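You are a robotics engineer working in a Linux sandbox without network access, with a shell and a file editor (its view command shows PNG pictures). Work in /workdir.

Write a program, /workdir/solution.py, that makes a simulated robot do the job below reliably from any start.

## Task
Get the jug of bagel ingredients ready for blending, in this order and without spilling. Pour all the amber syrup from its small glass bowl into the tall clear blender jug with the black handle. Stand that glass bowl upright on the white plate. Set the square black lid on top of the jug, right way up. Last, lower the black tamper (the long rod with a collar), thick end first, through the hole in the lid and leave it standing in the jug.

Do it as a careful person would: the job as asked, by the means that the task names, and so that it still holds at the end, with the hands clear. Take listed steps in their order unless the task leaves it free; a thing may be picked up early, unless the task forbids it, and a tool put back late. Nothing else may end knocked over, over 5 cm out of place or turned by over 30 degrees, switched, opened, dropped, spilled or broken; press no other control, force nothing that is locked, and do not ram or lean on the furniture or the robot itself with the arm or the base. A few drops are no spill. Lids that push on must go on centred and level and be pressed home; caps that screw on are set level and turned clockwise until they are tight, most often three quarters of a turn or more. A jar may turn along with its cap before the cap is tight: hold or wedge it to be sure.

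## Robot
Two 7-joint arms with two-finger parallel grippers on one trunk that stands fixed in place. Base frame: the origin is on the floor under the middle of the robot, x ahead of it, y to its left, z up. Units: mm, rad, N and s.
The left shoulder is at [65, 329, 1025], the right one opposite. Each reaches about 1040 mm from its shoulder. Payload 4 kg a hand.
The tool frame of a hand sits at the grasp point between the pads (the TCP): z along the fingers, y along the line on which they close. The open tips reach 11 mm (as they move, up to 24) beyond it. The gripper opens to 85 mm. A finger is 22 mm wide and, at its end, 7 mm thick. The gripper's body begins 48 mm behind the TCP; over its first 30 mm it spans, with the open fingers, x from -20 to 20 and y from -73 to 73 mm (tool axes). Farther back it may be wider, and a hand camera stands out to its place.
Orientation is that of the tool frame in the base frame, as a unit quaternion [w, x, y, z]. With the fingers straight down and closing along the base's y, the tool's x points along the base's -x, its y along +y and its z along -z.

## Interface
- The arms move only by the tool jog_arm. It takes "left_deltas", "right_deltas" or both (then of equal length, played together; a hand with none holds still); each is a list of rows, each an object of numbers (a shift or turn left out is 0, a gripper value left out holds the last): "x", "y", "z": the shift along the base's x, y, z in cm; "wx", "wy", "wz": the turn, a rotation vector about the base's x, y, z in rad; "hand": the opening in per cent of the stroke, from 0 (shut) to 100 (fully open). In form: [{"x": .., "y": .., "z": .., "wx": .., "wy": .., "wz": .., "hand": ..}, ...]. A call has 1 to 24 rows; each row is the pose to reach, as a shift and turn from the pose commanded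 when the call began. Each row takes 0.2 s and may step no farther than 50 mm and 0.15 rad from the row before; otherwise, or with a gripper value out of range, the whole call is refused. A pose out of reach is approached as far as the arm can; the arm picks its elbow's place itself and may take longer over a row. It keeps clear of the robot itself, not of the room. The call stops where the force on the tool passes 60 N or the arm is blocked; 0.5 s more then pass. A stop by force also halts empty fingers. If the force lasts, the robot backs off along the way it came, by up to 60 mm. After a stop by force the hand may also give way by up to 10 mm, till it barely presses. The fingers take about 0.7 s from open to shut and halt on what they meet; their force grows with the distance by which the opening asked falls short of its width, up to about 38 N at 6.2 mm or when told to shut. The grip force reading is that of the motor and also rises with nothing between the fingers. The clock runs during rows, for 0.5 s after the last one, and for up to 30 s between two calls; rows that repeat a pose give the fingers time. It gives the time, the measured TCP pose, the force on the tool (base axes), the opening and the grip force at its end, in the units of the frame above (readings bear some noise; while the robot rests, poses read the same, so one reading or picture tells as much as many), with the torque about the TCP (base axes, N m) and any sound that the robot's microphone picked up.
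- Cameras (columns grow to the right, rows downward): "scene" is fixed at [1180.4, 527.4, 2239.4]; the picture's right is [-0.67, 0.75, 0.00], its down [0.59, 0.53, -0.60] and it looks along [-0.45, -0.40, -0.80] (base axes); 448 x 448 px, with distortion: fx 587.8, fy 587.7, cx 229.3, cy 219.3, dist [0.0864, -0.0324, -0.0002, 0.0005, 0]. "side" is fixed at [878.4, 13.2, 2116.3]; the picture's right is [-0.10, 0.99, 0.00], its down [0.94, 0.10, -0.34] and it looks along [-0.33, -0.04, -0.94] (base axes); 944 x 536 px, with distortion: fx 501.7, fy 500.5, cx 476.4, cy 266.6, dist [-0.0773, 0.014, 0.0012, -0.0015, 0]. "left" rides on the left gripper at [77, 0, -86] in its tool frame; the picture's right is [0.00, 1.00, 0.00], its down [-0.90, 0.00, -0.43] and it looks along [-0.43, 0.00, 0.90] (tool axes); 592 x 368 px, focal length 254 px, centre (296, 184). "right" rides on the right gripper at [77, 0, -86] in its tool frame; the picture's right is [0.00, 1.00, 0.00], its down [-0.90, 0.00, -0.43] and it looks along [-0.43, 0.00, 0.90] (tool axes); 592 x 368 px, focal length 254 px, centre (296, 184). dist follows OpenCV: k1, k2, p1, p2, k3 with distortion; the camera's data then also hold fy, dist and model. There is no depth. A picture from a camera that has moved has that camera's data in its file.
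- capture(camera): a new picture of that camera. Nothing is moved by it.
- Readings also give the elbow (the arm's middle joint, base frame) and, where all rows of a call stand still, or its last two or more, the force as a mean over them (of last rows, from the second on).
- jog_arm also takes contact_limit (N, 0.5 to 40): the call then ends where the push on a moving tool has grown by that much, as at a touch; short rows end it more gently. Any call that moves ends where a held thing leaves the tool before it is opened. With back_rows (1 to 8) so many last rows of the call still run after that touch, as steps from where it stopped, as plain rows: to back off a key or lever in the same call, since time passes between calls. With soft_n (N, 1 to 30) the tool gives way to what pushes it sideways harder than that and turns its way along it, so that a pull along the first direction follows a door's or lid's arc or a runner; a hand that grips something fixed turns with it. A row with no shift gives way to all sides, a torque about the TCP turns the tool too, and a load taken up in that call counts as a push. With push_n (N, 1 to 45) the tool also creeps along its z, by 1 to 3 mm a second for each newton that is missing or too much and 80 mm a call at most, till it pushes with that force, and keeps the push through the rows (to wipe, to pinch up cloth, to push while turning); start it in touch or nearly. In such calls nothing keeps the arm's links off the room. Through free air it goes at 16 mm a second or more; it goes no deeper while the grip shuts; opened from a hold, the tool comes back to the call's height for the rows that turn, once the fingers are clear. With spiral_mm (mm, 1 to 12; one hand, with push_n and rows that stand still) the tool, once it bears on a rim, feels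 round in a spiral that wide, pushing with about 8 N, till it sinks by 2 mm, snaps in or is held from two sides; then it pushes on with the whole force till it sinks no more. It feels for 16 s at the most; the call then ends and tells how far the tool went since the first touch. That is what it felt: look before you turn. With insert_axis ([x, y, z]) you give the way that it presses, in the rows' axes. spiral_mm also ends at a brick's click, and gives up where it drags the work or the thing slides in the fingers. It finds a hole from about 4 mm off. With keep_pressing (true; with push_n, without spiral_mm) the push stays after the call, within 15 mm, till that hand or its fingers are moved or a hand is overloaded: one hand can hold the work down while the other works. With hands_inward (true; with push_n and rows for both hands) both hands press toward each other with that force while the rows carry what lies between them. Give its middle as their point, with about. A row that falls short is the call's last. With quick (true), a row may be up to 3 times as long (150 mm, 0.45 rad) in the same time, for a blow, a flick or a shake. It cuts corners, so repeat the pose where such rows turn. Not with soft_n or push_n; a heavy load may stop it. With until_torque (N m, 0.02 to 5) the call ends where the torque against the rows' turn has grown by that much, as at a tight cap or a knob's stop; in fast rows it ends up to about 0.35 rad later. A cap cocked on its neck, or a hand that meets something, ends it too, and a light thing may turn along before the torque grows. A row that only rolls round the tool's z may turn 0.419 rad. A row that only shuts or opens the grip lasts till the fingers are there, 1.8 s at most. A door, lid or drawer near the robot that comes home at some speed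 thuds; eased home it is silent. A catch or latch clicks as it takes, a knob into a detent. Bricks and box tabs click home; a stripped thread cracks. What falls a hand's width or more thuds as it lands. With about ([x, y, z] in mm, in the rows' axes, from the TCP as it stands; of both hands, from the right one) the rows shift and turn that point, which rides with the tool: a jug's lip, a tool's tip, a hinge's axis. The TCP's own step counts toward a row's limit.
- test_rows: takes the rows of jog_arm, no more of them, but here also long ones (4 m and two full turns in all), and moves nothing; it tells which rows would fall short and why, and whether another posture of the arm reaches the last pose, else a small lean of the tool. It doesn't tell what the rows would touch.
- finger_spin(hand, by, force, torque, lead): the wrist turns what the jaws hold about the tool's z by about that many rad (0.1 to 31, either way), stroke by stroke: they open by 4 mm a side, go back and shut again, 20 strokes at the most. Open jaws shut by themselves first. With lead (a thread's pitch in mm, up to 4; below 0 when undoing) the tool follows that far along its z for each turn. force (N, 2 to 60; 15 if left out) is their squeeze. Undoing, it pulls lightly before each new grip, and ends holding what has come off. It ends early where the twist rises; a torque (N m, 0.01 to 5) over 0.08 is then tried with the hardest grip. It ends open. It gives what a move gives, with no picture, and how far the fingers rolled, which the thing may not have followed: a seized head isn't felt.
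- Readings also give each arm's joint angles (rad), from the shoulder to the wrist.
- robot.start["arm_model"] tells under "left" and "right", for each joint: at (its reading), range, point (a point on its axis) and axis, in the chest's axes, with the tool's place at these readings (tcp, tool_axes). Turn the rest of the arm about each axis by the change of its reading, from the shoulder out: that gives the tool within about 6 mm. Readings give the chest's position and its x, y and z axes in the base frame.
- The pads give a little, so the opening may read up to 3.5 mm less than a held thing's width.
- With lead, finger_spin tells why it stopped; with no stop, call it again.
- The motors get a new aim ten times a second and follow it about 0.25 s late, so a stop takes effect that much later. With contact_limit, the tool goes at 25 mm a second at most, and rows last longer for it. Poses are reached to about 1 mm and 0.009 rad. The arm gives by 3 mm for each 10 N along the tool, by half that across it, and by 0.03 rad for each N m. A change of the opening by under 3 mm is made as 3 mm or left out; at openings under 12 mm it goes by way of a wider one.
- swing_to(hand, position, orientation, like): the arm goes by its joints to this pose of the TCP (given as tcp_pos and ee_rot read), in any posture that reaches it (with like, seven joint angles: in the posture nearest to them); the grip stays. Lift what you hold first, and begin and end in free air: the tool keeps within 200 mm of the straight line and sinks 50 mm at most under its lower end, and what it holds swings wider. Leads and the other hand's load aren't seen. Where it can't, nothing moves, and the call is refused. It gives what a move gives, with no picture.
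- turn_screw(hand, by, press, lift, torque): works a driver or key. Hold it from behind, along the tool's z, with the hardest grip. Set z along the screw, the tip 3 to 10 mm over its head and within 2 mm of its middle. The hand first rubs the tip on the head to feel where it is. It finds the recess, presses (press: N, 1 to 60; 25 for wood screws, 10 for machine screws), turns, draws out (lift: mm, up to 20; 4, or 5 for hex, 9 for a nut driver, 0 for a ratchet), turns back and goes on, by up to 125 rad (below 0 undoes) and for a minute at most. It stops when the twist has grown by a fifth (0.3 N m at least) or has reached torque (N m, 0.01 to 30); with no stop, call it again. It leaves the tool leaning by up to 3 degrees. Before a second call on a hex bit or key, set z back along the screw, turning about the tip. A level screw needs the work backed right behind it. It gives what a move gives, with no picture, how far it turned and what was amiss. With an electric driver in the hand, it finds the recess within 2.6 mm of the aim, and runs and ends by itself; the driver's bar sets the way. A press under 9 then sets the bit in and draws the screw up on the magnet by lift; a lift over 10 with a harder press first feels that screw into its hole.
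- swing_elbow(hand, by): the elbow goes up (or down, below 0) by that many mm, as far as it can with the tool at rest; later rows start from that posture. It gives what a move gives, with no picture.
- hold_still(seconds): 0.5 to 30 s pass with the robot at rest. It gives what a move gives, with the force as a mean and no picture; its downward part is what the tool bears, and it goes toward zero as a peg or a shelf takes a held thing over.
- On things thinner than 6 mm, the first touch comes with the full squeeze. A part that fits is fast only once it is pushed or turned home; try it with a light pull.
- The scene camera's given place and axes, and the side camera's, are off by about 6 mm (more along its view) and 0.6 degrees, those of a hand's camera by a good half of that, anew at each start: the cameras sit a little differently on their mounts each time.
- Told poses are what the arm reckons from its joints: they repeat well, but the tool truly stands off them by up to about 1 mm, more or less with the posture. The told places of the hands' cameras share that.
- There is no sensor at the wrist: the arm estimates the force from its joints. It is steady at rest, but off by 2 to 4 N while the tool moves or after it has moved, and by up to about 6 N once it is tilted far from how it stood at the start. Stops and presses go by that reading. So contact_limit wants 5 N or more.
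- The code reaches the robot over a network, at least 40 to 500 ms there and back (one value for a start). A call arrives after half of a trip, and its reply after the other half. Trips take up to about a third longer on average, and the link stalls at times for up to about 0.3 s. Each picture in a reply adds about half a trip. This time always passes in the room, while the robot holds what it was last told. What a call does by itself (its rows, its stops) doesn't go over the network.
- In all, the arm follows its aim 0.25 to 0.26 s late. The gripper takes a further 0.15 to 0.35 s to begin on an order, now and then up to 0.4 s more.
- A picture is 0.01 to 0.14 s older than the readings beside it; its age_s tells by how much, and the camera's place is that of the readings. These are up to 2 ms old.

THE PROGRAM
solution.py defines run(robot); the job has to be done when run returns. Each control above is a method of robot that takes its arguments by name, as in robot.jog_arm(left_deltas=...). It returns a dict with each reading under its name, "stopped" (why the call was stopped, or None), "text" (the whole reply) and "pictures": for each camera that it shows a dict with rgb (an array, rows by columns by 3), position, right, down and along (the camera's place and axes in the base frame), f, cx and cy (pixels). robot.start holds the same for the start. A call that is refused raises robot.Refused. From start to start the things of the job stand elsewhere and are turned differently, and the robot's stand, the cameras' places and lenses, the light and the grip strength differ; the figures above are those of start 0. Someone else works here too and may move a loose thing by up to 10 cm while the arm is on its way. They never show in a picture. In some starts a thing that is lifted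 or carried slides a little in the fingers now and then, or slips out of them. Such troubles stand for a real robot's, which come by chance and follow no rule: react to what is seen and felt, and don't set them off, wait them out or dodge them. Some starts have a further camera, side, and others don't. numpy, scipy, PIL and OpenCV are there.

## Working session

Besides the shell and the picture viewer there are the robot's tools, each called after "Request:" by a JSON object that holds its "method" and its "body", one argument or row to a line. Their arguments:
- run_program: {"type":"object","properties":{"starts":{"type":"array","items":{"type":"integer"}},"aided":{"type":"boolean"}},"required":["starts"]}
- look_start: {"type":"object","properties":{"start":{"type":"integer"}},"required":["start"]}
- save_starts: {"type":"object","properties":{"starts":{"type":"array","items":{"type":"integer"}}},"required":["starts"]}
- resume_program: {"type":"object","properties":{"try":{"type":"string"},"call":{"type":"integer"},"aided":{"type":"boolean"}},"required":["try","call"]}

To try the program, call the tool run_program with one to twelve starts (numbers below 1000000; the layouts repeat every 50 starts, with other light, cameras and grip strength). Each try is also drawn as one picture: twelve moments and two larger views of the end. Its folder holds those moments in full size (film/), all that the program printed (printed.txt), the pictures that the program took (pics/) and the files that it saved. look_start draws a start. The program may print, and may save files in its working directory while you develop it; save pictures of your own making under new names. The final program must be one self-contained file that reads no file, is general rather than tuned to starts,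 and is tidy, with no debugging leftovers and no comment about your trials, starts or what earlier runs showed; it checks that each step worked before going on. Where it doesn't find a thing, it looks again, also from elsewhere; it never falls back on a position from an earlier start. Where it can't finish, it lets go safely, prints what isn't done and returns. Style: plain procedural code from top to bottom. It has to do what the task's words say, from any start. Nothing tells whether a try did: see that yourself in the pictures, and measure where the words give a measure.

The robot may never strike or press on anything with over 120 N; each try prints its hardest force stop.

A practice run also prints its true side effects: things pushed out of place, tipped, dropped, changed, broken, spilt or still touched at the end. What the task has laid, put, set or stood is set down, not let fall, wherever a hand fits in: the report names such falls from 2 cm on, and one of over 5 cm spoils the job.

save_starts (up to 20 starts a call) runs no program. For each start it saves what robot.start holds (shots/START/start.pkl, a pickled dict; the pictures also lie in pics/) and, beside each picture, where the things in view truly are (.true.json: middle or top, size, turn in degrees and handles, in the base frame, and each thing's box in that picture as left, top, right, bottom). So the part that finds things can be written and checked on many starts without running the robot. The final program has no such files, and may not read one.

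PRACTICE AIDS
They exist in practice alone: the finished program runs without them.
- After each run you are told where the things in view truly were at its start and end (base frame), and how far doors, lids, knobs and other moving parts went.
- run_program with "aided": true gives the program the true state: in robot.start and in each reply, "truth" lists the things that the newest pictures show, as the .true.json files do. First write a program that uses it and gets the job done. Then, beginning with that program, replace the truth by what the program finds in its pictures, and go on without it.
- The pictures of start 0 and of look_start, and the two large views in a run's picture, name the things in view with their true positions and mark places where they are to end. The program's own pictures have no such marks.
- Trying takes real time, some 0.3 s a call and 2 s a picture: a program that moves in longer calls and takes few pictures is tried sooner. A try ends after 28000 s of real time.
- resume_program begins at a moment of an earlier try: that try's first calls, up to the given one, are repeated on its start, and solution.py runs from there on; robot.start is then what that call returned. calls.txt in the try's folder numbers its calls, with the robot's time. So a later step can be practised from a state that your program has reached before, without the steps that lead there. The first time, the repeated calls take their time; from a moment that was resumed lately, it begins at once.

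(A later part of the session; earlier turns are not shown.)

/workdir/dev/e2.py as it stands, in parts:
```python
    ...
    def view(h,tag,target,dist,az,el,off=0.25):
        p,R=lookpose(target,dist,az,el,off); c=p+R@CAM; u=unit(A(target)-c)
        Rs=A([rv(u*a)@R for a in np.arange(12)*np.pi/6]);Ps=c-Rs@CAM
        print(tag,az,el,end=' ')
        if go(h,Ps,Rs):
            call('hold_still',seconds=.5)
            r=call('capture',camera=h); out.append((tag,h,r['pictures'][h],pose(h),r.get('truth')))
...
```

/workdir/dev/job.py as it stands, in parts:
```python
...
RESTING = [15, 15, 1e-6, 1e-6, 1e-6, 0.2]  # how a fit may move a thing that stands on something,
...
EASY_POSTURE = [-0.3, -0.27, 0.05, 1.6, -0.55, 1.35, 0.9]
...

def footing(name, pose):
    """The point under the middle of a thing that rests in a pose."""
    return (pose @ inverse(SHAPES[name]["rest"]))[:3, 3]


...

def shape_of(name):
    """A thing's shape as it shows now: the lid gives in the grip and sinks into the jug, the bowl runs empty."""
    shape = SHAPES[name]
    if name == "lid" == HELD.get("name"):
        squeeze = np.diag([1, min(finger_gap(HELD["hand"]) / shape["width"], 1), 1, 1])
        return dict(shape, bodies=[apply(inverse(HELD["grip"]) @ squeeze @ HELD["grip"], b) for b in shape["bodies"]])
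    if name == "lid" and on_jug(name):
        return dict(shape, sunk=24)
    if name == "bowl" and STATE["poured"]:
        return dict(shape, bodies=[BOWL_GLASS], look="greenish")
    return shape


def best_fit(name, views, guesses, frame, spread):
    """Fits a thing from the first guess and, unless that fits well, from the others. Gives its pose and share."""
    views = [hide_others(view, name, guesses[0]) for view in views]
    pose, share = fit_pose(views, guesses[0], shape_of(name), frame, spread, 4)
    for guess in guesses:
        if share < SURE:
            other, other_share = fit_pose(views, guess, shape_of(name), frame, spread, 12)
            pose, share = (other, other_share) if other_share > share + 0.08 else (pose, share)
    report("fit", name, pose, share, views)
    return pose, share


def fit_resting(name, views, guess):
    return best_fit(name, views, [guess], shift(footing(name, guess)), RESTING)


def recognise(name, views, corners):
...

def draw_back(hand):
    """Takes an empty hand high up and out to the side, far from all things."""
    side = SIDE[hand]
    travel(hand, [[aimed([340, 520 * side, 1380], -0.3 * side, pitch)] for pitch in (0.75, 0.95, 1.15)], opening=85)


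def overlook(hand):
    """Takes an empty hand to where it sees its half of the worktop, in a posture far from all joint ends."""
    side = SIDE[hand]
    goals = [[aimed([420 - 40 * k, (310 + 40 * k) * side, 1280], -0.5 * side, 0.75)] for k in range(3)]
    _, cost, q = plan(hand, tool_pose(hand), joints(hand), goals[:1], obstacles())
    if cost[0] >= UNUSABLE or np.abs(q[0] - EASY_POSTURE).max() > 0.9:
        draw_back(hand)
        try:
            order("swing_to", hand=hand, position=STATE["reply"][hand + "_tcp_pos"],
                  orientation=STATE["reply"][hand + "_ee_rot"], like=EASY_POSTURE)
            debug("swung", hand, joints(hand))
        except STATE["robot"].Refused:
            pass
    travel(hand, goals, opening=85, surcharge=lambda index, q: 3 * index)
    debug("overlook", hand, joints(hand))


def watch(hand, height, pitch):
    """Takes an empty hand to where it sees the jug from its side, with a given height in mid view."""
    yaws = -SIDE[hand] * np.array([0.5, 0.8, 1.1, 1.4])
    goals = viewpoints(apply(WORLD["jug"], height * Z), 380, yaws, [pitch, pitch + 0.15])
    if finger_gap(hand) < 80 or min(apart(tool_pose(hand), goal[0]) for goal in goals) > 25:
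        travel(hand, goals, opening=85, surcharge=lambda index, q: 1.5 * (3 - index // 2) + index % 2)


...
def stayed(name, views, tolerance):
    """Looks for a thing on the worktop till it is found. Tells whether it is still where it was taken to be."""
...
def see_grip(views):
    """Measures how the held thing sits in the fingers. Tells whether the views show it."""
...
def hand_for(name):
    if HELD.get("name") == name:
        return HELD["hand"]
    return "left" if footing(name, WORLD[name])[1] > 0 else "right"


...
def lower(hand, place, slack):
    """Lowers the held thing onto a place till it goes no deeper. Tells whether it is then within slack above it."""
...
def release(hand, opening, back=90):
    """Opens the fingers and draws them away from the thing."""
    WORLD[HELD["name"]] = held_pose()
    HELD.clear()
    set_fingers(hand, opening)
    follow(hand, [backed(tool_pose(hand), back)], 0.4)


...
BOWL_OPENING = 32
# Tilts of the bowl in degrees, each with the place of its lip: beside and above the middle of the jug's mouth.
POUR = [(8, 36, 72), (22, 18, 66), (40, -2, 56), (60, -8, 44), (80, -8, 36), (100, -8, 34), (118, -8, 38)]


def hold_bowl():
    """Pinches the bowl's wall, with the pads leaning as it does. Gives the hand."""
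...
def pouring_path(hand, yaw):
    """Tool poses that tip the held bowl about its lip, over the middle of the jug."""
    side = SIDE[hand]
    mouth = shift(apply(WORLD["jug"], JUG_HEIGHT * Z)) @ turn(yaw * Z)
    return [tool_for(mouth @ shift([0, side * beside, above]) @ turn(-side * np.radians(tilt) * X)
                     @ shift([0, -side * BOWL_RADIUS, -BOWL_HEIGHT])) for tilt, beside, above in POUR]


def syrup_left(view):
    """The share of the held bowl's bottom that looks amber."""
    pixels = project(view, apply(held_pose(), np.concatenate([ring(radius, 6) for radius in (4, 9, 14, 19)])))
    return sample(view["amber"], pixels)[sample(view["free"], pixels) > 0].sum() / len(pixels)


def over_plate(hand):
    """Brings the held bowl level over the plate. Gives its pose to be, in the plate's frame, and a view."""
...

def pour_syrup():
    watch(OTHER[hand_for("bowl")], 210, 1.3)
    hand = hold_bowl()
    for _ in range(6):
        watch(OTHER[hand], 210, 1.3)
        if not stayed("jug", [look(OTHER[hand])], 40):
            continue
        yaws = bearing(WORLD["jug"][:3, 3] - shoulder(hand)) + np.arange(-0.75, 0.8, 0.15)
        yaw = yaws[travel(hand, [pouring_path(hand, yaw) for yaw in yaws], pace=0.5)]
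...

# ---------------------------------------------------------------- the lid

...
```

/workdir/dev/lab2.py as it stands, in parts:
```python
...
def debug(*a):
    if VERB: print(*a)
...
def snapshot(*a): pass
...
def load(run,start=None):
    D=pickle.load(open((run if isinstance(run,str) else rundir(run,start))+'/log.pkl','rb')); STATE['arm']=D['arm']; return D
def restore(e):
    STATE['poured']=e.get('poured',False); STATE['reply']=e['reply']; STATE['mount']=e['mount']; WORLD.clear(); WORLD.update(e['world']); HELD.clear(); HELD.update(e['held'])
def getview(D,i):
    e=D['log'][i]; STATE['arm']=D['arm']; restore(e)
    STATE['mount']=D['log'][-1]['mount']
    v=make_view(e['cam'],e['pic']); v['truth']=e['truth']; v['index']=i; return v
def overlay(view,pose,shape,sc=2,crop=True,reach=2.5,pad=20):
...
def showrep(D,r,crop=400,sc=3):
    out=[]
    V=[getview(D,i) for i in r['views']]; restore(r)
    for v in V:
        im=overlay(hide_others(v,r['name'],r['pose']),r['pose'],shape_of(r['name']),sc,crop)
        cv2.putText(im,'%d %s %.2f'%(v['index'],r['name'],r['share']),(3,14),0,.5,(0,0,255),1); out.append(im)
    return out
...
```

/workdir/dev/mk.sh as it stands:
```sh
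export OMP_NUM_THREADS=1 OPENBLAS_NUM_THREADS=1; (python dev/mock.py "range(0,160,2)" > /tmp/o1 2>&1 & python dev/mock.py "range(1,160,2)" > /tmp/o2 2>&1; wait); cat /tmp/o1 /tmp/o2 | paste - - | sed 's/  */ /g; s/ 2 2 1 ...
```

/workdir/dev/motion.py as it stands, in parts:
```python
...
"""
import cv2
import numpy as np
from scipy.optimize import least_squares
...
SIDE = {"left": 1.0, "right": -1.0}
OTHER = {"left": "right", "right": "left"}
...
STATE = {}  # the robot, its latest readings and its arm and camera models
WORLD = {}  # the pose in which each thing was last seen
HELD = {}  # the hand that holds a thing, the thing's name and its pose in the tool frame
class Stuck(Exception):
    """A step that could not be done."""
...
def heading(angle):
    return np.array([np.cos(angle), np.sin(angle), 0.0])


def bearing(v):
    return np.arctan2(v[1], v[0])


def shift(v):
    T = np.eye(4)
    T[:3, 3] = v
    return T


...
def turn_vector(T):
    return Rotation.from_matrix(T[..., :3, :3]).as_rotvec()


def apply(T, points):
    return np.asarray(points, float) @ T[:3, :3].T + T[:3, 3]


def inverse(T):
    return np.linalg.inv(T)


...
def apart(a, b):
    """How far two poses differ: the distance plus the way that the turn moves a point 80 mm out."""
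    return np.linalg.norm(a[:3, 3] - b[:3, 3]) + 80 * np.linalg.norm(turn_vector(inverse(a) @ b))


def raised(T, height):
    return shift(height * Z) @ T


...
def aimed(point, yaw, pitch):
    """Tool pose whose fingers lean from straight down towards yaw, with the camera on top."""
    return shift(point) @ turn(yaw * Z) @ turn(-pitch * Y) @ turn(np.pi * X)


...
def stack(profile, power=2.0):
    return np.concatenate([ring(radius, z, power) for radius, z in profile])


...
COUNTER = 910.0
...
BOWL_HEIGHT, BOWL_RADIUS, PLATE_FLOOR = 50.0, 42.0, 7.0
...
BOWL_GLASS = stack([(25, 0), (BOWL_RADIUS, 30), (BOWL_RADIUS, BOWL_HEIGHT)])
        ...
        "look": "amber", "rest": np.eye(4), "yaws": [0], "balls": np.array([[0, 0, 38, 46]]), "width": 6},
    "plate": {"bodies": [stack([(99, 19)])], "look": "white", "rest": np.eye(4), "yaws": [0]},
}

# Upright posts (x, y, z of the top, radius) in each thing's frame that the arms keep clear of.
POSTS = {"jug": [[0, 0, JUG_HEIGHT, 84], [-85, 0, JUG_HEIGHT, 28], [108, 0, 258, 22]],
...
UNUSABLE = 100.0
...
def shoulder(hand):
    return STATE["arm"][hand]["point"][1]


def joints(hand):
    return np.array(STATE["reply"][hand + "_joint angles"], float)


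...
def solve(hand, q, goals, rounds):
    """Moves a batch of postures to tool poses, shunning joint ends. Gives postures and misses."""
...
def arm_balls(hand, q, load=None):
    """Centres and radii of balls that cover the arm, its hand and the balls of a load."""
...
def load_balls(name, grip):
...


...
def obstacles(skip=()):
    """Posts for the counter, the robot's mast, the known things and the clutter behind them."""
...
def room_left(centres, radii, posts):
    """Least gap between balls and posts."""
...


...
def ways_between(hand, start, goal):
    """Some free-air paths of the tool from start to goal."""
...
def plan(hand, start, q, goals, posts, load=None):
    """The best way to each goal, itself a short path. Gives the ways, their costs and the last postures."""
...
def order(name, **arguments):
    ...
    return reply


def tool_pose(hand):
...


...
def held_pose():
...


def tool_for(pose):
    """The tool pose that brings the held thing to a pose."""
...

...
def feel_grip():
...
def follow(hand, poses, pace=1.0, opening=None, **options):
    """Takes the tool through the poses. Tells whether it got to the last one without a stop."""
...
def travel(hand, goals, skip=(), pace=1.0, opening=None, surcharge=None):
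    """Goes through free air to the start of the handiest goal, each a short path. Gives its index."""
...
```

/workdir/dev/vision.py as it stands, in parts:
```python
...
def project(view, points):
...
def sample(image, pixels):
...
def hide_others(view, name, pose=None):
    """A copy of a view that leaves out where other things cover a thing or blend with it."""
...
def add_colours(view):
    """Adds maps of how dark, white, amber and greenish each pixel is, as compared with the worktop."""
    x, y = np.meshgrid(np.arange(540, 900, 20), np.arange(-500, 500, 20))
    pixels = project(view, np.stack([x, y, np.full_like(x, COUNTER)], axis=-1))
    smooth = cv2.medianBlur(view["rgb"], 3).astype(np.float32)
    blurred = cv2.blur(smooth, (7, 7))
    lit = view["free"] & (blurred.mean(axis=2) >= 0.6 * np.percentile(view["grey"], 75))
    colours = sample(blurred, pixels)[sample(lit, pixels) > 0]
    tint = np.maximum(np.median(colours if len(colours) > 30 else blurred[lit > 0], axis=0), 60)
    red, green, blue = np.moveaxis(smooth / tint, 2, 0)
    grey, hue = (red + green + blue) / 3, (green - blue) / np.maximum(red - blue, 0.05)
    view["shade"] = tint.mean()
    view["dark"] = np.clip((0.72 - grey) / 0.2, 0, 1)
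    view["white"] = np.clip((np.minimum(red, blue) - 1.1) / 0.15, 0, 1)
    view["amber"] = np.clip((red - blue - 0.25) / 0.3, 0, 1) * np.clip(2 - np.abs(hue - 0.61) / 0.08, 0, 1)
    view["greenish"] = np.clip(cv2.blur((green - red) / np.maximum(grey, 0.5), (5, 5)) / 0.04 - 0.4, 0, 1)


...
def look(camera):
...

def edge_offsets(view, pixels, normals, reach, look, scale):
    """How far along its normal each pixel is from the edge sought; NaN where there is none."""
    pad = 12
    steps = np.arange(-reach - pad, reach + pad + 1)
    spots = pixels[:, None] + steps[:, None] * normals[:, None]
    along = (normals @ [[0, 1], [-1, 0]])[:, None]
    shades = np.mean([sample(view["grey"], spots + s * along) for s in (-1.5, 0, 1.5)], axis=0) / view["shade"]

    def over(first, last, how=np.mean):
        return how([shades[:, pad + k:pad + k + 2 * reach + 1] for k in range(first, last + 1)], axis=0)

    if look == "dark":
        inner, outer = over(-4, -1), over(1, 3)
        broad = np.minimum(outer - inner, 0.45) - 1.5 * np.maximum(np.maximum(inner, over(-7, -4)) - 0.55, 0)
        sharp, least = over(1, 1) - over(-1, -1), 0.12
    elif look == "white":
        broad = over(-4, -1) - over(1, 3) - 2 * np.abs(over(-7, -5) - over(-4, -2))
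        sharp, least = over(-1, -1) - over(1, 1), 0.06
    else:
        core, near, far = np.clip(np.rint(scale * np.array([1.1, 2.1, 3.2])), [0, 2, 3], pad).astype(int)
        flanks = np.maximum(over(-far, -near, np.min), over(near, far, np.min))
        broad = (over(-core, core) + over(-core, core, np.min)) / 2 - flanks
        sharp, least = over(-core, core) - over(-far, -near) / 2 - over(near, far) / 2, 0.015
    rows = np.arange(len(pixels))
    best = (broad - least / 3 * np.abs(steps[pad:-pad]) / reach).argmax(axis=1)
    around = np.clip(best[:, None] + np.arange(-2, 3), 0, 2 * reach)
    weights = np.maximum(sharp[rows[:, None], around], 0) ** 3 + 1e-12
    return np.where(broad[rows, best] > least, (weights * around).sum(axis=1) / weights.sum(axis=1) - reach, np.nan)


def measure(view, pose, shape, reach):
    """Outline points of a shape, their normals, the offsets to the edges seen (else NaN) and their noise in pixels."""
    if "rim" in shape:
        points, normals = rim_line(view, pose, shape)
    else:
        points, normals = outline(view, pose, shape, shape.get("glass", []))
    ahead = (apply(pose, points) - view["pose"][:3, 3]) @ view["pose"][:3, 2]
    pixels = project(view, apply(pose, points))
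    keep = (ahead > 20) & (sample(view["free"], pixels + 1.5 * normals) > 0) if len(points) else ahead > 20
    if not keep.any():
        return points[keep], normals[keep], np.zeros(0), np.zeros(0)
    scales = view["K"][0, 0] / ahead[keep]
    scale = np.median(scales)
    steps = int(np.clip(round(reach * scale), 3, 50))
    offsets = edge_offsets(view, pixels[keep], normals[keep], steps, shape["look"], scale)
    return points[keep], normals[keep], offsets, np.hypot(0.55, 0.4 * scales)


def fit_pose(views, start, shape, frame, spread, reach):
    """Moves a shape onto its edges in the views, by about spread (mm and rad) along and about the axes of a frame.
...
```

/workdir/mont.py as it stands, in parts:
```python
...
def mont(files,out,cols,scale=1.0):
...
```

View /workdir/v/a.png

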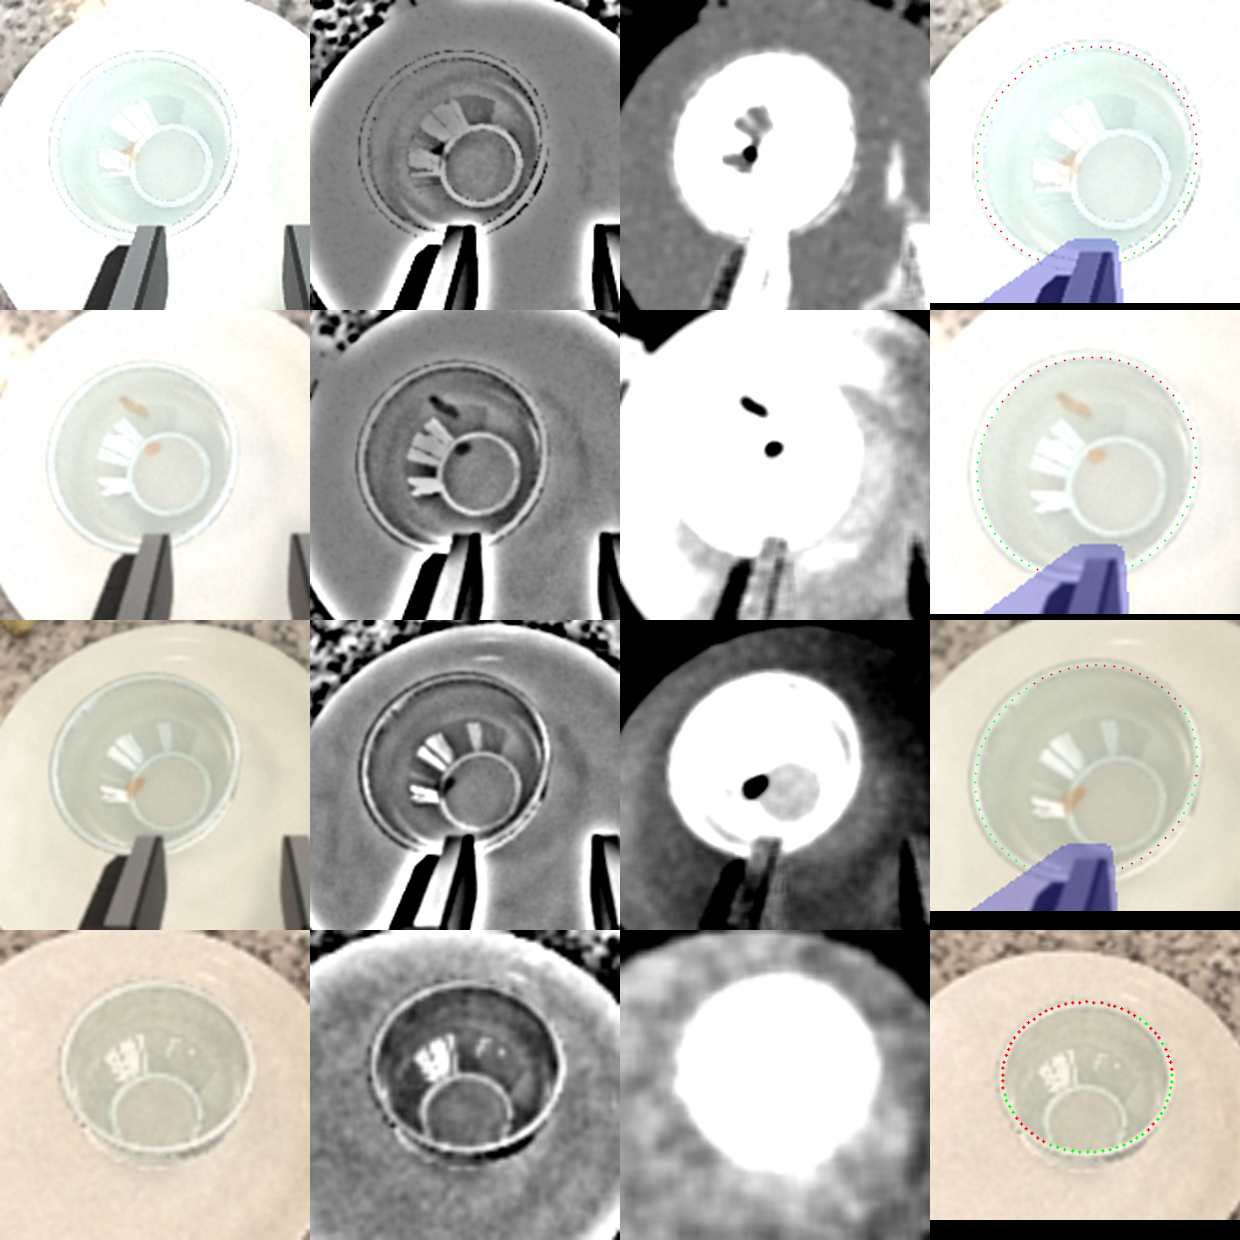

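```bash
cd /workdir; cp dev/job.py old/job_v3.py; cp dev/vision.py old/vision_v3.py; cp dev/motion.py old/motion_v3.py; python - <<'E'
p='dev/vision.py'; s=open(p).read()
s=s.replace('''    view["greenish"] = np.clip(cv2.blur((green - red) / np.maximum(grey, 0.5), (5, 5)) / 0.04 - 0.4, 0, 1)
''','''    view["tinge"] = (green - red) / np.maximum(grey, 0.5)
    view["greenish"] = np.clip(cv2.blur(view["tinge"], (5, 5)) / 0.04 - 0.4, 0, 1)
''')
s=s.replace('''def edge_offsets(view, pixels, normals, reach, look, scale):''','''def edge_offsets(view, pixels, normals, reach, kind, scale):''')
s=s.replace('''    shades = np.mean([sample(view["grey"], spots + s * along) for s in (-1.5, 0, 1.5)], axis=0) / view["shade"]
''','''    image, norm = (view["tinge"], 1) if kind == "greenish" else (view["grey"], view["shade"])
    shades = np.mean([sample(image, spots + s * along) for s in (-1.5, 0, 1.5)], axis=0) / norm
''')
s=s.replace('''    if look == "dark":
        inner''','''    if kind == "dark":
        inner''')
s=s.replace('''    elif look == "white":
        broad = over(-4, -1) - over(1, 3) - 2 * np.abs(over(-7, -5) - over(-4, -2))
        sharp, least = over(-1, -1) - over(1, 1), 0.06
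''','''    elif kind == "white":
        broad = over(-4, -1) - over(1, 3) - 2 * np.abs(over(-7, -5) - over(-4, -2))
        sharp, least = over(-1, -1) - over(1, 1), 0.06
    elif kind == "greenish":
        broad = over(-5, -1) - over(1, 5)
        sharp, least = broad, 0.012
''')
s=s.replace('''    offsets = edge_offsets(view, pixels[keep], normals[keep], steps, shape["look"], scale)
''','''    offsets = edge_offsets(view, pixels[keep], normals[keep], steps, "rim" if "rim" in shape else shape["look"], scale)
''')
open(p,'w').write(s)
E
cat > dev/t14.py <<'E'
exec(open('/workdir/dev/lab2.py').read())
body=eval(sys.argv[1]); shape=dict(bodies=[stack(body)],look='greenish')
rng=np.random.default_rng(0); rows=[]; ims=[]
for d in sorted(glob.glob('/workdir/runs/0[12][0789]_start*')):
    if not os.path.exists(d+'/log.pkl') or int(d.split('/')[-1][:3])<17: continue
    D=load(d)
    idx=[i for i,e in enumerate(D['log']) if e.get('poured') and not e['held'].get('name')=='bowl' and e['cam']=='left' and e['truth']['bowl']['centre'][2]==941]
    for i in idx[:1]+(idx[1:] if '36' in d[-2:] else []):
        v=getview(D,i); t=v['truth']['bowl']; true=shift(np.array(t['centre'])-24*Z); v=hide_others(v,'bowl',true)
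        g=shift(np.r_[rng.normal(0,4,2),0])@true
        p,s=fit_pose([v],g,shape,shift(g[:3,3]),RESTING,12)
        fs=[]
        for a in (0,2,4):
            g=shift(50*heading(a))@true; pf,sf=fit_pose([v],g,shape,shift(g[:3,3]),RESTING,12)
            if apart(pf,true)>12: fs.append(sf)
        rows.append([*(p-true)[:2,3],s,max(fs+[0])])
        if s<0.8: print(d[-11:],i,np.array(rows[-1])); ims.append(overlay(v,p,shape,3,300))
r=np.array(rows); print(len(r),'mean',r.mean(0),'sd',r.std(0),'min',r.min(0),'max',r.max(0))
if ims: mont(ims[:12],'/workdir/v/a.png',4)
E
python dev/t14.py "[(24,0),(39,30),(39,49)]"
```

```text
/017_start0 19 [ 0.37 -4.08  0.59  0.17]
/017_start2 19 [ 1.42 -2.91  0.71  0.21]
/017_start3 19 [ 1.07 -2.62  0.65  0.27]
/017_start4 19 [ 2.51 -3.86  0.67  0.27]
/017_start6 19 [ 1.55 -3.75  0.69  0.16]
018_start10 19 [ 0.24 -3.97  0.6   0.17]
018_start11 19 [ 2.9  -1.13  0.61  0.18]
018_start12 19 [ 1.17 -3.22  0.59  0.19]
018_start13 19 [-1.07 -2.85  0.6   0.25]
018_start14 19 [ 1.99 -2.84  0.45  0.13]
018_start15 19 [ 1.39 -2.5   0.6   0.28]
018_start16 19 [-0.12 -4.09  0.6   0.18]
018_start17 19 [-0.58 -4.24  0.64  0.22]
018_start18 19 [ 1.55 -2.05  0.45  0.16]
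018_start19 19 [ 1.77 -2.42  0.68  0.19]
018_start20 19 [ 1.72 -2.29  0.53  0.15]
/018_start9 19 [ 2.38 -3.92  0.62  0.19]
019_start21 19 [ 0.41 -4.18  0.53  0.17]
019_start22 19 [ 1.23 -3.21  0.67  0.23]
019_start23 19 [ 0.25 -3.06  0.64  0.21]
019_start24 19 [ 1.72 -2.73  0.69  0.19]
019_start25 19 [ 0.13 -3.37  0.54  0.17]
019_start26 19 [-0.59 -4.85  0.56  0.15]
019_start27 19 [ 1.58 -3.28  0.7   0.17]
019_start28 19 [ 0.22 -3.01  0.6   0.29]
019_start29 19 [ 1.76 -4.4   0.61  0.28]
019_start30 19 [-0.21 -3.49  0.58  0.24]
019_start31 19 [ 3.55 -2.23  0.67  0.27]
019_start32 19 [ 0.53 -5.62  0.63  0.26]
/020_start1 19 [ 2.67 -4.66  0.68  0.29]
020_start33 19 [ 0.84 -0.76  0.64  0.36]
020_start34 19 [ 2.44 -4.24  0.56  0.27]
020_start35 23 [-0.95 -3.81  0.52  0.15]
020_start37 25 [ 3.19 -2.75  0.55  0.23]
020_start38 19 [ 1.15 -4.03  0.66  0.15]
020_start39 19 [ 1.86 -3.5   0.65  0.23]
/020_start5 33 [ 1.93 -3.54  0.63  0.21]
40 mean [ 1.25 -3.07  0.63  0.22] sd [1.18 1.33 0.1  0.06] min [-1.07 -5.62  0.45  0.13] max [3.97 1.19 0.98 0.36]
```

View /workdir/v/a.png

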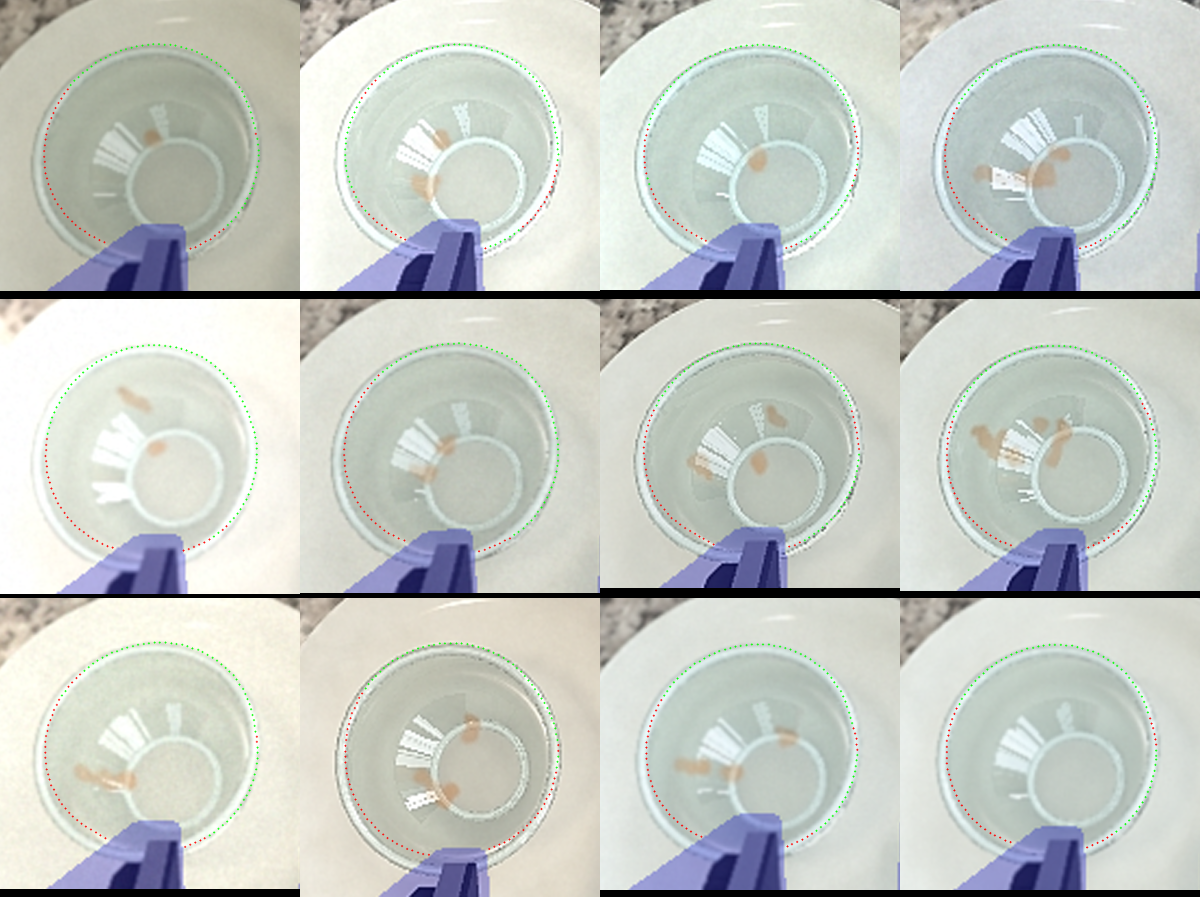

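```bash
cd /workdir; python dev/t14.py "[(25,0),(42,30),(42,49)]"; python dev/t14.py "[(25,0),(40,30),(42.5,49)]" | tail -1; cat > dev/t15.py <<'E'
exec(open('/workdir/dev/lab2.py').read())
ims=[]
for run,st in ((17,4),(18,12),(18,16),(17,6)):
    D=load(run,st)
    for i in (10,15,16,19):
        v=getview(D,i); pose=held_pose() if HELD else WORLD['bowl']
        px=project(v,apply(pose,BOWL_GLASS)); c=px.mean(0).astype(int); r=int(np.ptp(px,axis=0).max()*0.55)
        ims.append(cv2.resize(v['rgb'][max(c[1]-r,0):c[1]+r,max(c[0]-r,0):c[0]+r,::-1],(300,300),interpolation=cv2.INTER_CUBIC))
mont(ims,'/workdir/v/a.png',4)
E
python dev/t15.py
```

```text
/017_start0 19 [ 0.15 -0.51  0.79  0.1 ]
/017_start2 19 [1.02 0.14 0.51 0.2 ]
/017_start3 19 [-0.33  0.54  0.76  0.31]
/017_start4 19 [ 1.28 -0.62  0.78  0.21]
/017_start6 19 [ 0.64 -0.69  0.64  0.17]
018_start10 19 [ 0.17 -0.54  0.78  0.23]
018_start11 19 [1.98 2.11 0.77 0.28]
018_start12 19 [ 0.02 -0.51  0.77  0.17]
018_start13 19 [-2.52  0.21  0.77  0.26]
018_start15 19 [0.55 0.54 0.79 0.17]
018_start16 19 [-1.22 -1.05  0.78  0.18]
018_start17 19 [-0.98 -0.84  0.77  0.18]
018_start19 19 [0.93 1.33 0.79 0.36]
/018_start9 19 [ 1.7  -0.33  0.78  0.26]
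019_start22 19 [-0.69 -0.26  0.75  0.2 ]
019_start23 19 [-0.82  0.37  0.79  0.28]
019_start24 19 [-0.31  0.09  0.73  0.19]
019_start27 19 [-0.68 -0.76  0.63  0.14]
019_start28 19 [-0.75  0.07  0.79  0.2 ]
019_start30 19 [0.07 0.11 0.77 0.17]
019_start31 19 [0.67 0.   0.68 0.3 ]
/020_start1 19 [ 1.52 -1.    0.78  0.2 ]
020_start33 19 [-3.03 -1.6   0.45  0.21]
020_start36 19 [4.6  0.43 0.73 0.43]
020_start38 19 [ 0.71 -0.38  0.77  0.23]
020_start39 19 [ 0.49 -0.76  0.66  0.27]
/020_start5 33 [ 1.3  -0.29  0.75  0.22]
40 mean [ 0.25 -0.33  0.78  0.23] sd [1.26 0.75 0.1  0.07] min [-3.03 -1.95  0.45  0.1 ] max [4.6  2.11 0.98 0.43]
40 mean [-0.33 -0.14  0.87  0.23] sd [1.18 0.76 0.13 0.06] min [-2.87 -2.01  0.41  0.12] max [3.93 2.09 1.   0.39]
```

View /workdir/v/a.png

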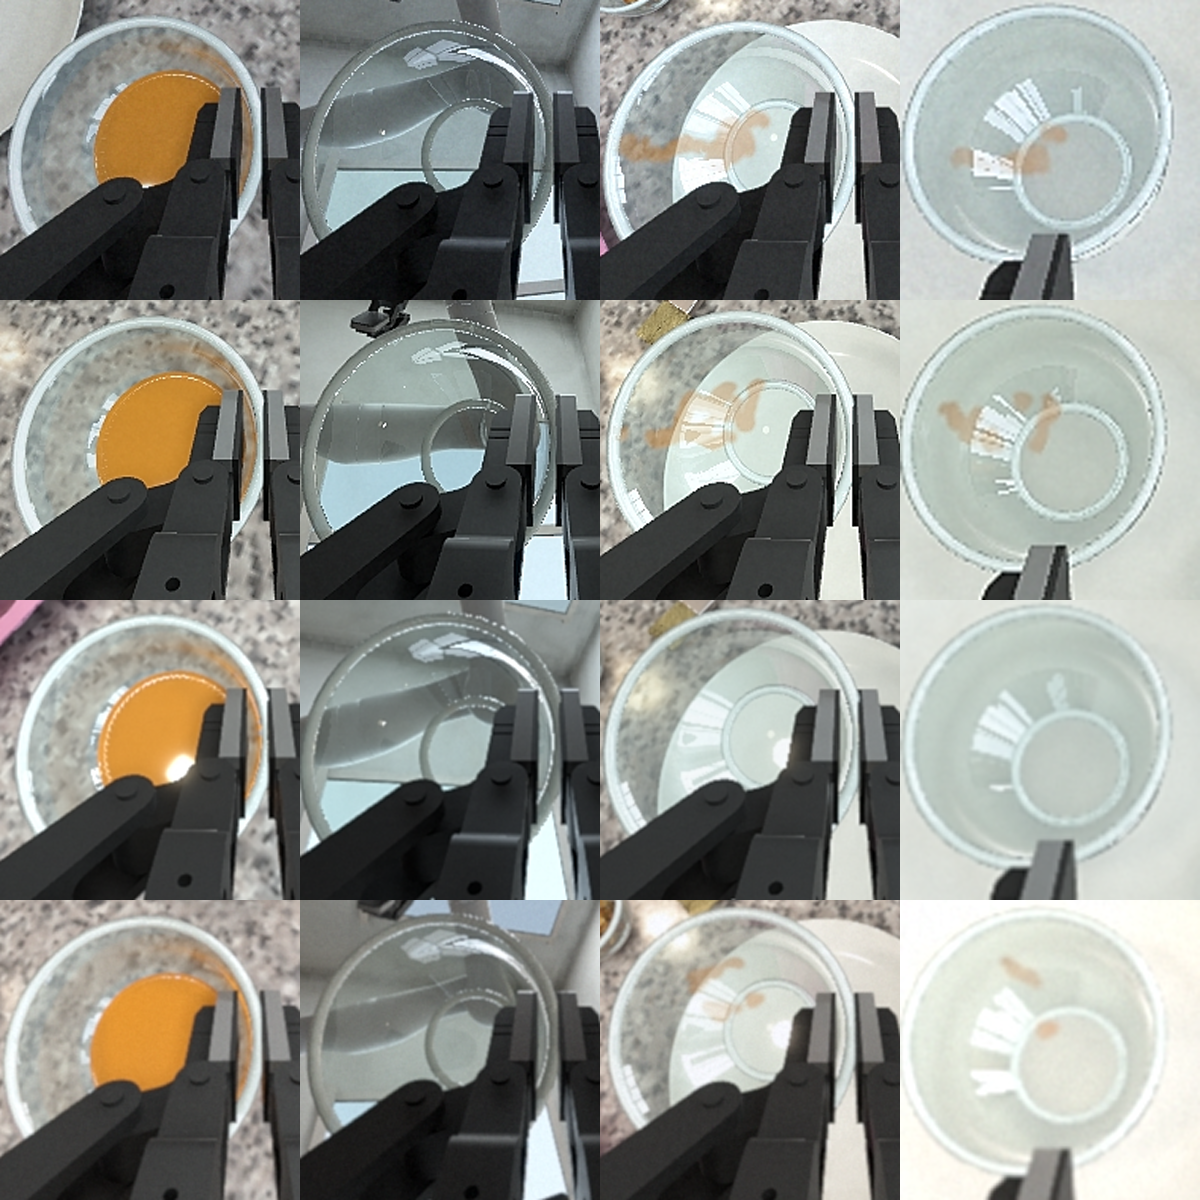

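```bash
cd /workdir; sed -i 's/np.hypot(0.55, 0.4 \* scales)/np.hypot(0.55, shape.get("vague", 0.4) * scales)/' dev/vision.py; sed -i "s/look='greenish')/look='greenish',vague=float(sys.argv[2]))/" dev/t14.py; for a in "[(25,0),(39,30),(41.3,49)] 0.8" "[(25,0),(39,30),(41.3,49)] 1.0" "[(25,0),(40,30),(42,50)] 0.9"; do python dev/t14.py $a | tail -4; done
cat > dev/t16.py <<'E'
exec(open('/workdir/dev/lab2.py').read())
for run,st in ((20,37),(19,26),(17,4)):
  D=load(run,st); restore(D['log'][14]); q0=np.array(D['log'][12]['reply']['left_joint angles']); hand='left'
  print(st,np.degrees(turn_vector(HELD['grip']@inverse(D['log'][10]['held']['grip']))))
  yaws = bearing(WORLD["jug"][:3, 3] - shoulder(hand)) + np.arange(-0.75, 0.8, 0.15)
  P=[pouring_path(hand,y) for y in yaws]
  ways,cost,_=plan(hand,tool_pose(hand),joints(hand),P,obstacles(),load_balls('bowl',HELD['grip']))
  for k,path in enumerate(P):
    q=q0[None]; q,_=solve(hand,q,path[0][None],10); Q=[]
    for T in path: q,m=solve(hand,q,T[None],4); Q.append(q[0])
    Q=np.array(Q); ce,ra=arm_balls(hand,Q); o,orad=arm_balls('right',joints('right')[None])
    print(k,'%.1f'%cost[k],'q4 min %.2f q6 max %.2f'%(Q[:,3].min(),Q[:,5].max()),'other %.0f'%(np.linalg.norm(ce[:,4:,None]-o[0,4:],axis=-1)-orad[4:]-ra[4:,None]).min(),'room %.0f'%room_left(ce,ra,obstacles()).min())
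E
python dev/t16.py
```

```text
40 mean [ 0.2  -0.74  0.99  0.39] sd [1.05 0.86 0.03 0.09] min [-2.14 -2.5   0.85  0.29] max [3.15 1.49 1.   0.64]
40 mean [ 0.19 -0.71  1.    0.48] sd [1.05 0.85 0.01 0.08] min [-2.16 -2.4   0.92  0.32] max [3.07 1.53 1.   0.63]
020_start36 19 [4.28 1.05 0.73 0.37]
40 mean [-0.42 -0.2   0.99  0.45] sd [1.2  0.82 0.04 0.08] min [-2.99 -2.12  0.73  0.28] max [4.28 2.32 1.   0.64]
37 [-0.77  7.89 -0.09]
0 148.8 q4 min 0.03 q6 max 2.04 other 12 room -103
1 147.3 q4 min 0.03 q6 max 2.04 other 69 room -87
2 141.8 q4 min 0.03 q6 max 2.04 other 148 room 0
3 11.3 q4 min 0.44 q6 max 1.63 other 165 room 19
4 11.3 q4 min 0.59 q6 max 1.47 other 158 room 19
5 11.8 q4 min 0.62 q6 max 1.42 other 153 room 19
6 12.5 q4 min 0.57 q6 max 1.47 other 150 room 19
7 13.5 q4 min 0.45 q6 max 1.55 other 150 room 19
8 20.5 q4 min 0.22 q6 max 1.71 other 150 room 19
9 143.2 q4 min 0.03 q6 max 1.98 other 128 room -26
10 147.5 q4 min 0.03 q6 max 2.04 other 126 room -81
26 [-1.02  0.37  0.06]
0 144.8 q4 min 0.03 q6 max 2.04 other 84 room -114
1 141.5 q4 min 0.03 q6 max 2.04 other 135 room -72
2 8.5 q4 min 0.42 q6 max 1.67 other 177 room 22
3 7.9 q4 min 0.73 q6 max 1.47 other 167 room 22
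4 8.2 q4 min 0.85 q6 max 1.33 other 159 room 22
5 8.7 q4 min 0.87 q6 max 1.22 other 152 room 22
6 9.4 q4 min 0.84 q6 max 1.17 other 149 room 22
7 10.2 q4 min 0.75 q6 max 1.24 other 147 room 22
8 11.2 q4 min 0.61 q6 max 1.36 other 144 room 22
9 17.0 q4 min 0.37 q6 max 1.54 other 145 room 22
10 141.4 q4 min 0.03 q6 max 1.85 other 141 room 1
4 [-0.97 -0.46 -0.2 ]
0 18.6 q4 min 0.34 q6 max 1.98 other 210 room 23
1 9.0 q4 min 0.72 q6 max 1.80 other 202 room 23
2 7.9 q4 min 0.96 q6 max 1.68 other 194 room 23
3 8.0 q4 min 1.11 q6 max 1.59 other 187 room 23
4 8.4 q4 min 1.17 q6 max 1.52 other 179 room 23
5 9.0 q4 min 1.18 q6 max 1.44 other 169 room 23
6 9.7 q4 min 1.15 q6 max 1.36 other 160 room 23
7 10.5 q4 min 1.09 q6 max 1.28 other 152 room 23
8 11.3 q4 min 1.00 q6 max 1.27 other 147 room 23
9 112.8 q4 min 0.88 q6 max 1.40 other 144 room 23
10 15.0 q4 min 0.72 q6 max 1.54 other 142 room 23
```

```bash
cd /workdir; python - <<'E'
p='dev/motion.py'; s=open(p).read()
s=s.replace('''    "plate": {"bodies": [stack([(99, 19)])], "look": "white", "rest": np.eye(4), "yaws": [0]},
}
''','''    "plate": {"bodies": [stack([(99, 19)])], "look": "white", "rest": np.eye(4), "yaws": [0]},
}
EMPTY_BOWL = {"bodies": [stack([(25, 0), (39, 30), (41.3, 49)])], "look": "greenish", "rest": np.eye(4), "yaws": [0]}
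''')
open(p,'w').write(s)
p='dev/job.py'; s=open(p).read()
s=s.replace('''def footing(name, pose):''','''def on_plate(pose):
    return np.linalg.norm(pose[:2, 3] - WORLD["plate"][:2, 3]) < 50


def footing(name, pose):''')
s=s.replace('''def shape_of(name):
    """A thing's shape as it shows now: the lid gives in the grip and sinks into the jug, the bowl runs empty."""
''','''def shape_of(name, pose=None):
    """A thing's shape as it shows now: the lid gives in the grip and sinks into the jug, and the empty bowl
    shows by its bright rim or, against the white plate, by its tint."""
''')
s=s.replace('''        return dict(shape, bodies=[BOWL_GLASS], look="greenish")
''','''        against_plate = pose is not None and on_plate(pose) and not HELD
        return dict(EMPTY_BOWL, vague=0.8) if against_plate else dict(EMPTY_BOWL, rim=shape["rim"])
''')
s=s.replace('''    views = [hide_others(view, name, guesses[0]) for view in views]
    pose, share = fit_pose(views, guesses[0], shape_of(name), frame, spread, 4)
''','''    views, shape = [hide_others(view, name, guesses[0]) for view in views], shape_of(name, guesses[0])
    pose, share = fit_pose(views, guesses[0], shape, frame, spread, 4)
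''')
s=s.replace("fit_pose(views, guess, shape_of(name), frame, spread, 12)","fit_pose(views, guess, shape, frame, spread, 12)")
s=s.replace('''def fit_resting(name, views, guess):
''','''def fit_resting(name, views, guess):
    if name == "bowl" and STATE["poured"]:
        guess = shift([*guess[:2, 3], COUNTER + PLATE_FLOOR * on_plate(guess)])
''')
old=s[s.index('def pour_syrup'):s.index('# ---------------------------------------------------------------- the lid')]
new='''def over_jug(hand, shunned):
    """Brings the held bowl over the jug, slightly tipped. Gives the index of its heading and the way on."""
    for _ in range(8):
        watch(OTHER[hand], 210, 1.3)
        if not stayed("jug", [look(OTHER[hand])], 40):
            continue
        yaws = bearing(WORLD["jug"][:3, 3] - shoulder(hand)) + POUR_HEADINGS
        k = travel(hand, [pouring_path(hand, yaw) for yaw in yaws], pace=0.5, surcharge=lambda index, q: shunned[index])
        grip = HELD["grip"]
        see_grip([look(hand)])
        if apart(grip, HELD["grip"]) > 6 or not stayed("jug", [look(OTHER[hand])], 25):
            continue
        path = pouring_path(hand, yaws[k])
        follow(hand, path[:2], 0.3)
        if stayed("jug", [look(OTHER[hand])], 12):
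            return k, path
        follow(hand, path[:1], 0.3)
    raise Stuck("the bowl cannot be brought over the jug")


def pour_syrup():
    watch(OTHER[hand_for("bowl")], 210, 1.3)
    hand = hold_bowl()
    shunned = 6 * np.abs(POUR_HEADINGS)
    for _ in range(4):
        k, path = over_jug(hand, shunned)
        tipped = follow(hand, path[2:], 0.3)
        STATE["poured"] = True
        order("hold_still", seconds=25)
        feel_grip()
        snapshot(hand)
        reached = np.argmin([apart(tool_pose(hand), T) for T in path])
        follow(hand, path[reached::-1], 0.5)
        if tipped and syrup_left(over_plate(hand)[1]) < 0.15:
            return
        shunned[k] += 20
    raise Stuck("the bowl could not be emptied into the jug")


def set_bowl_down(hand):
    """Lowers the held bowl onto the plate and looks where it then stands, or keeps it if it doesn't get there."""
    stand, _ = over_plate(hand)
    follow(hand, [tool_for(raised(WORLD["plate"] @ stand, 35))], 0.4)
    view = look(hand)
    see_grip([view])
    if stayed("plate", [view], 15):
        stand = shift(WORLD["plate"][:3, 3]) @ stand
        follow(hand, [tool_for(raised(stand, 14))], 0.2)
        if lower(hand, stand, 8):
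            release(hand, BOWL_OPENING)
            stayed("bowl", [look(hand)], 0)
            return
    follow(hand, [raised(tool_pose(hand), 60)], 0.4)


def stand_bowl():
    for tries in range(6):
        if not HELD and on_plate(WORLD["bowl"]):
            return
        if tries < 5:
            set_bowl_down(hold_bowl())
    raise Stuck("the bowl does not come to rest on the plate")


'''
s=s.replace(old,new)
s=s.replace('''(118, -8, 38)]
''','''(118, -8, 38)]
POUR_HEADINGS = np.arange(-0.75, 0.8, 0.15)
''')
s=s.replace('''    return sample(view["amber"], pixels)[sample(view["free"], pixels) > 0].sum() / len(pixels)
''','''    debug("syrup left", sample(view["amber"], pixels)[sample(view["free"], pixels) > 0].sum() / len(pixels))
    return sample(view["amber"], pixels)[sample(view["free"], pixels) > 0].sum() / len(pixels)
''')
open(p,'w').write(s)
E
cat > dev/t17.py <<'E'
exec(open('/workdir/dev/lab2.py').read())
D=load(20,1); restore(D['reports'][-1]); hand='right'; print(joints(hand),tool_pose(hand)[:3,3])
WORLD['tamper']=D['reports'][-1]['pose']
goals=[[aimed([340,-520,1380],0.3,p)] for p in (0.75,0.95,1.15)]
posts=obstacles(); lo,hi=STATE['arm'][hand]['range'].T
for g in goals[:1]:
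  for way in ways_between(hand,tool_pose(hand),g[0]):
    p=joints(hand)[None]; o=[]
    for k,T in enumerate(way):
        p,miss=solve(hand,p,T[None],4); ce,ra=arm_balls(hand,p); m=np.minimum(p-lo,hi-p)[0]
        gg=[room_left(ce,ra,posts[j:j+1])[0] for j in range(len(posts))]
        if miss>4 or min(gg)<6 or m.min()<0.03: o.append('%d:%s'%(k,'j%d'%(m.argmin()+1) if m.min()<0.03 else 'miss' if miss>4 else 'post%d(%.0f)'%(np.argmin(gg),min(gg))))
    print(o[:8],p[0])
E
python dev/t17.py
```

```text
[ 2.57  0.42  2.25  1.71 -0.06  0.57 -0.29] [ 494.6  -72.4 1321.8]
['13:j3', '14:j3', '22:j6', '23:j6'] [ 1.28  0.03  2.67  1.06 -0.87  2.03  1.25]
['15:j3', '22:j6', '23:j6'] [ 1.3   0.03  2.69  1.06 -0.87  2.03  1.25]
['14:j3', '15:j3', '18:j6', '19:j6', '20:j6', '21:j6', '22:j6', '23:j6'] [ 1.15  0.04  2.56  1.07 -0.88  2.03  1.26]
['9:j3', '10:j3', '11:j3', '12:j3', '13:j3', '14:j3', '15:j3', '16:j3'] [ 0.98  0.05  2.4   1.07 -0.9   2.04  1.27]
['11:j3', '12:j3', '13:j3', '14:j3', '23:j6'] [ 1.28  0.03  2.67  1.06 -0.87  2.03  1.25]
['10:j3', '11:j3', '12:j3', '13:j3', '23:j6'] [ 1.26  0.04  2.65  1.06 -0.87  2.03  1.26]
['14:j3', '22:j6', '23:j6'] [ 1.29  0.03  2.68  1.06 -0.87  2.03  1.25]
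['13:j3', '14:j3', '22:j6', '23:j6'] [ 1.28  0.03  2.67  1.06 -0.87  2.03  1.25]
['23:j6'] [ 1.3   0.03  2.69  1.06 -0.87  2.03  1.25]
['14:j3', '15:j3', '22:j6', '23:j6'] [ 1.3   0.03  2.69  1.06 -0.87  2.03  1.25]
```

```bash
cd /workdir; python - <<'E'
p='dev/job.py'; s=open(p).read()
old=s[s.index('def draw_back'):s.index('def watch')]
new='''def draw_back(hand):
    """Takes an empty hand high up and out to the side, far from all things."""
    side = SIDE[hand]
    travel(hand, [[aimed([x, y * side, 1380], yaw * side, pitch)] for x, y in ((340, 520), (440, 620))
                  for yaw in (-0.3, 0.5) for pitch in (0.5, 0.9, 1.3)], opening=85)


def overlook(hand):
    """Takes an empty hand to where it sees its half of the worktop, if it can in a posture far from joint ends."""
    side = SIDE[hand]
    goals = [[aimed([420 - 40 * k, (310 + 40 * k) * side, 1280], -0.5 * side, 0.75)] for k in range(3)]
    _, cost, q = plan(hand, tool_pose(hand), joints(hand), goals[:1], obstacles())
    if cost[0] >= UNUSABLE or np.abs(q[0] - EASY_POSTURE).max() > 0.9:
        with suppress(NoWay, STATE["robot"].Refused):
            draw_back(hand)
            order("swing_to", hand=hand, position=STATE["reply"][hand + "_tcp_pos"],
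                  orientation=STATE["reply"][hand + "_ee_rot"], like=EASY_POSTURE)
            debug("swung", hand, joints(hand))
    travel(hand, goals, opening=85, surcharge=lambda index, q: 3 * index)
    debug("overlook", hand, joints(hand))


'''
s=s.replace(old,new); open(p,'w').write(s)
p='dev/motion.py'; s=open(p).read()
s=s.replace('import cv2\n','from contextlib import suppress\n\nimport cv2\n'); open(p,'w').write(s)
p='dev/lab2.py'; s=open(p).read()
s=s.replace("shape_of(r['name'])","shape_of(r['name'],r['pose'])"); open(p,'w').write(s)
E
cat > dev/t17.py <<'E'
exec(open('/workdir/dev/lab2.py').read())
for d in sorted(glob.glob('/workdir/runs/0[12][0789]_start*')):
    if not os.path.exists(d+'/log.pkl') or int(d.split('/')[-1][:3])<17: continue
    D=load(d); restore(D['reports'][-1]); o=[]
    for hand,side in SIDE.items():
        goals=[[aimed([x, y * side, 1380], yaw * side, pitch)] for x, y in ((340, 520), (440, 620)) for yaw in (-0.3, 0.5) for pitch in (0.5, 0.9, 1.3)]
        _,c,q=plan(hand,tool_pose(hand),joints(hand),goals,obstacles()); o.append('%d/%d/%.0f'%((c<100).sum(),c.argmin(),c.min()))
    print(d[-2:],*o,end=' | ')
E
python dev/t17.py; echo; bash dev/mk.sh
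```

```text
t0 9/8/1 11/11/1 | t2 9/8/1 11/11/1 | t3 9/8/1 11/5/1 | t4 9/8/1 10/11/2 | t6 10/11/2 10/4/2 | 10 9/8/1 11/5/1 | 11 9/8/1 11/5/1 | 12 9/8/1 11/11/1 | 13 9/8/1 11/11/1 | 14 9/8/1 10/4/1 | 15 9/8/1 11/11/1 | 16 9/8/1 10/5/1 | 17 9/8/1 11/11/1 | 18 10/8/1 11/2/1 | 19 9/8/1 10/11/1 | 20 9/8/1 10/11/1 | t9 9/8/1 3/9/7 | 21 9/8/1 11/2/1 | 22 9/8/1 11/5/1 | 23 9/8/1 11/5/1 | 24 9/8/1 11/11/1 | 25 9/8/1 11/5/1 | 26 9/8/1 4/3/6 | 27 9/8/1 11/5/1 | 28 10/8/2 10/11/1 | 29 9/8/1 11/5/1 | 30 9/8/1 11/5/1 | 31 9/8/1 11/11/1 | 32 10/8/1 11/2/1 | t1 9/8/1 6/10/5 | 33 9/8/1 11/11/1 | 34 10/8/1 11/11/1 | 35 9/8/1 11/5/1 | 36 10/10/1 10/8/1 | 37 9/8/1 11/11/1 | 38 9/8/1 11/5/1 | 39 9/8/2 11/11/1 | t5 9/8/1 10/11/1 | 
Still running in the background as job /tmp/bash_jobs.1000/ddebc291d0da (pid 5630).
```

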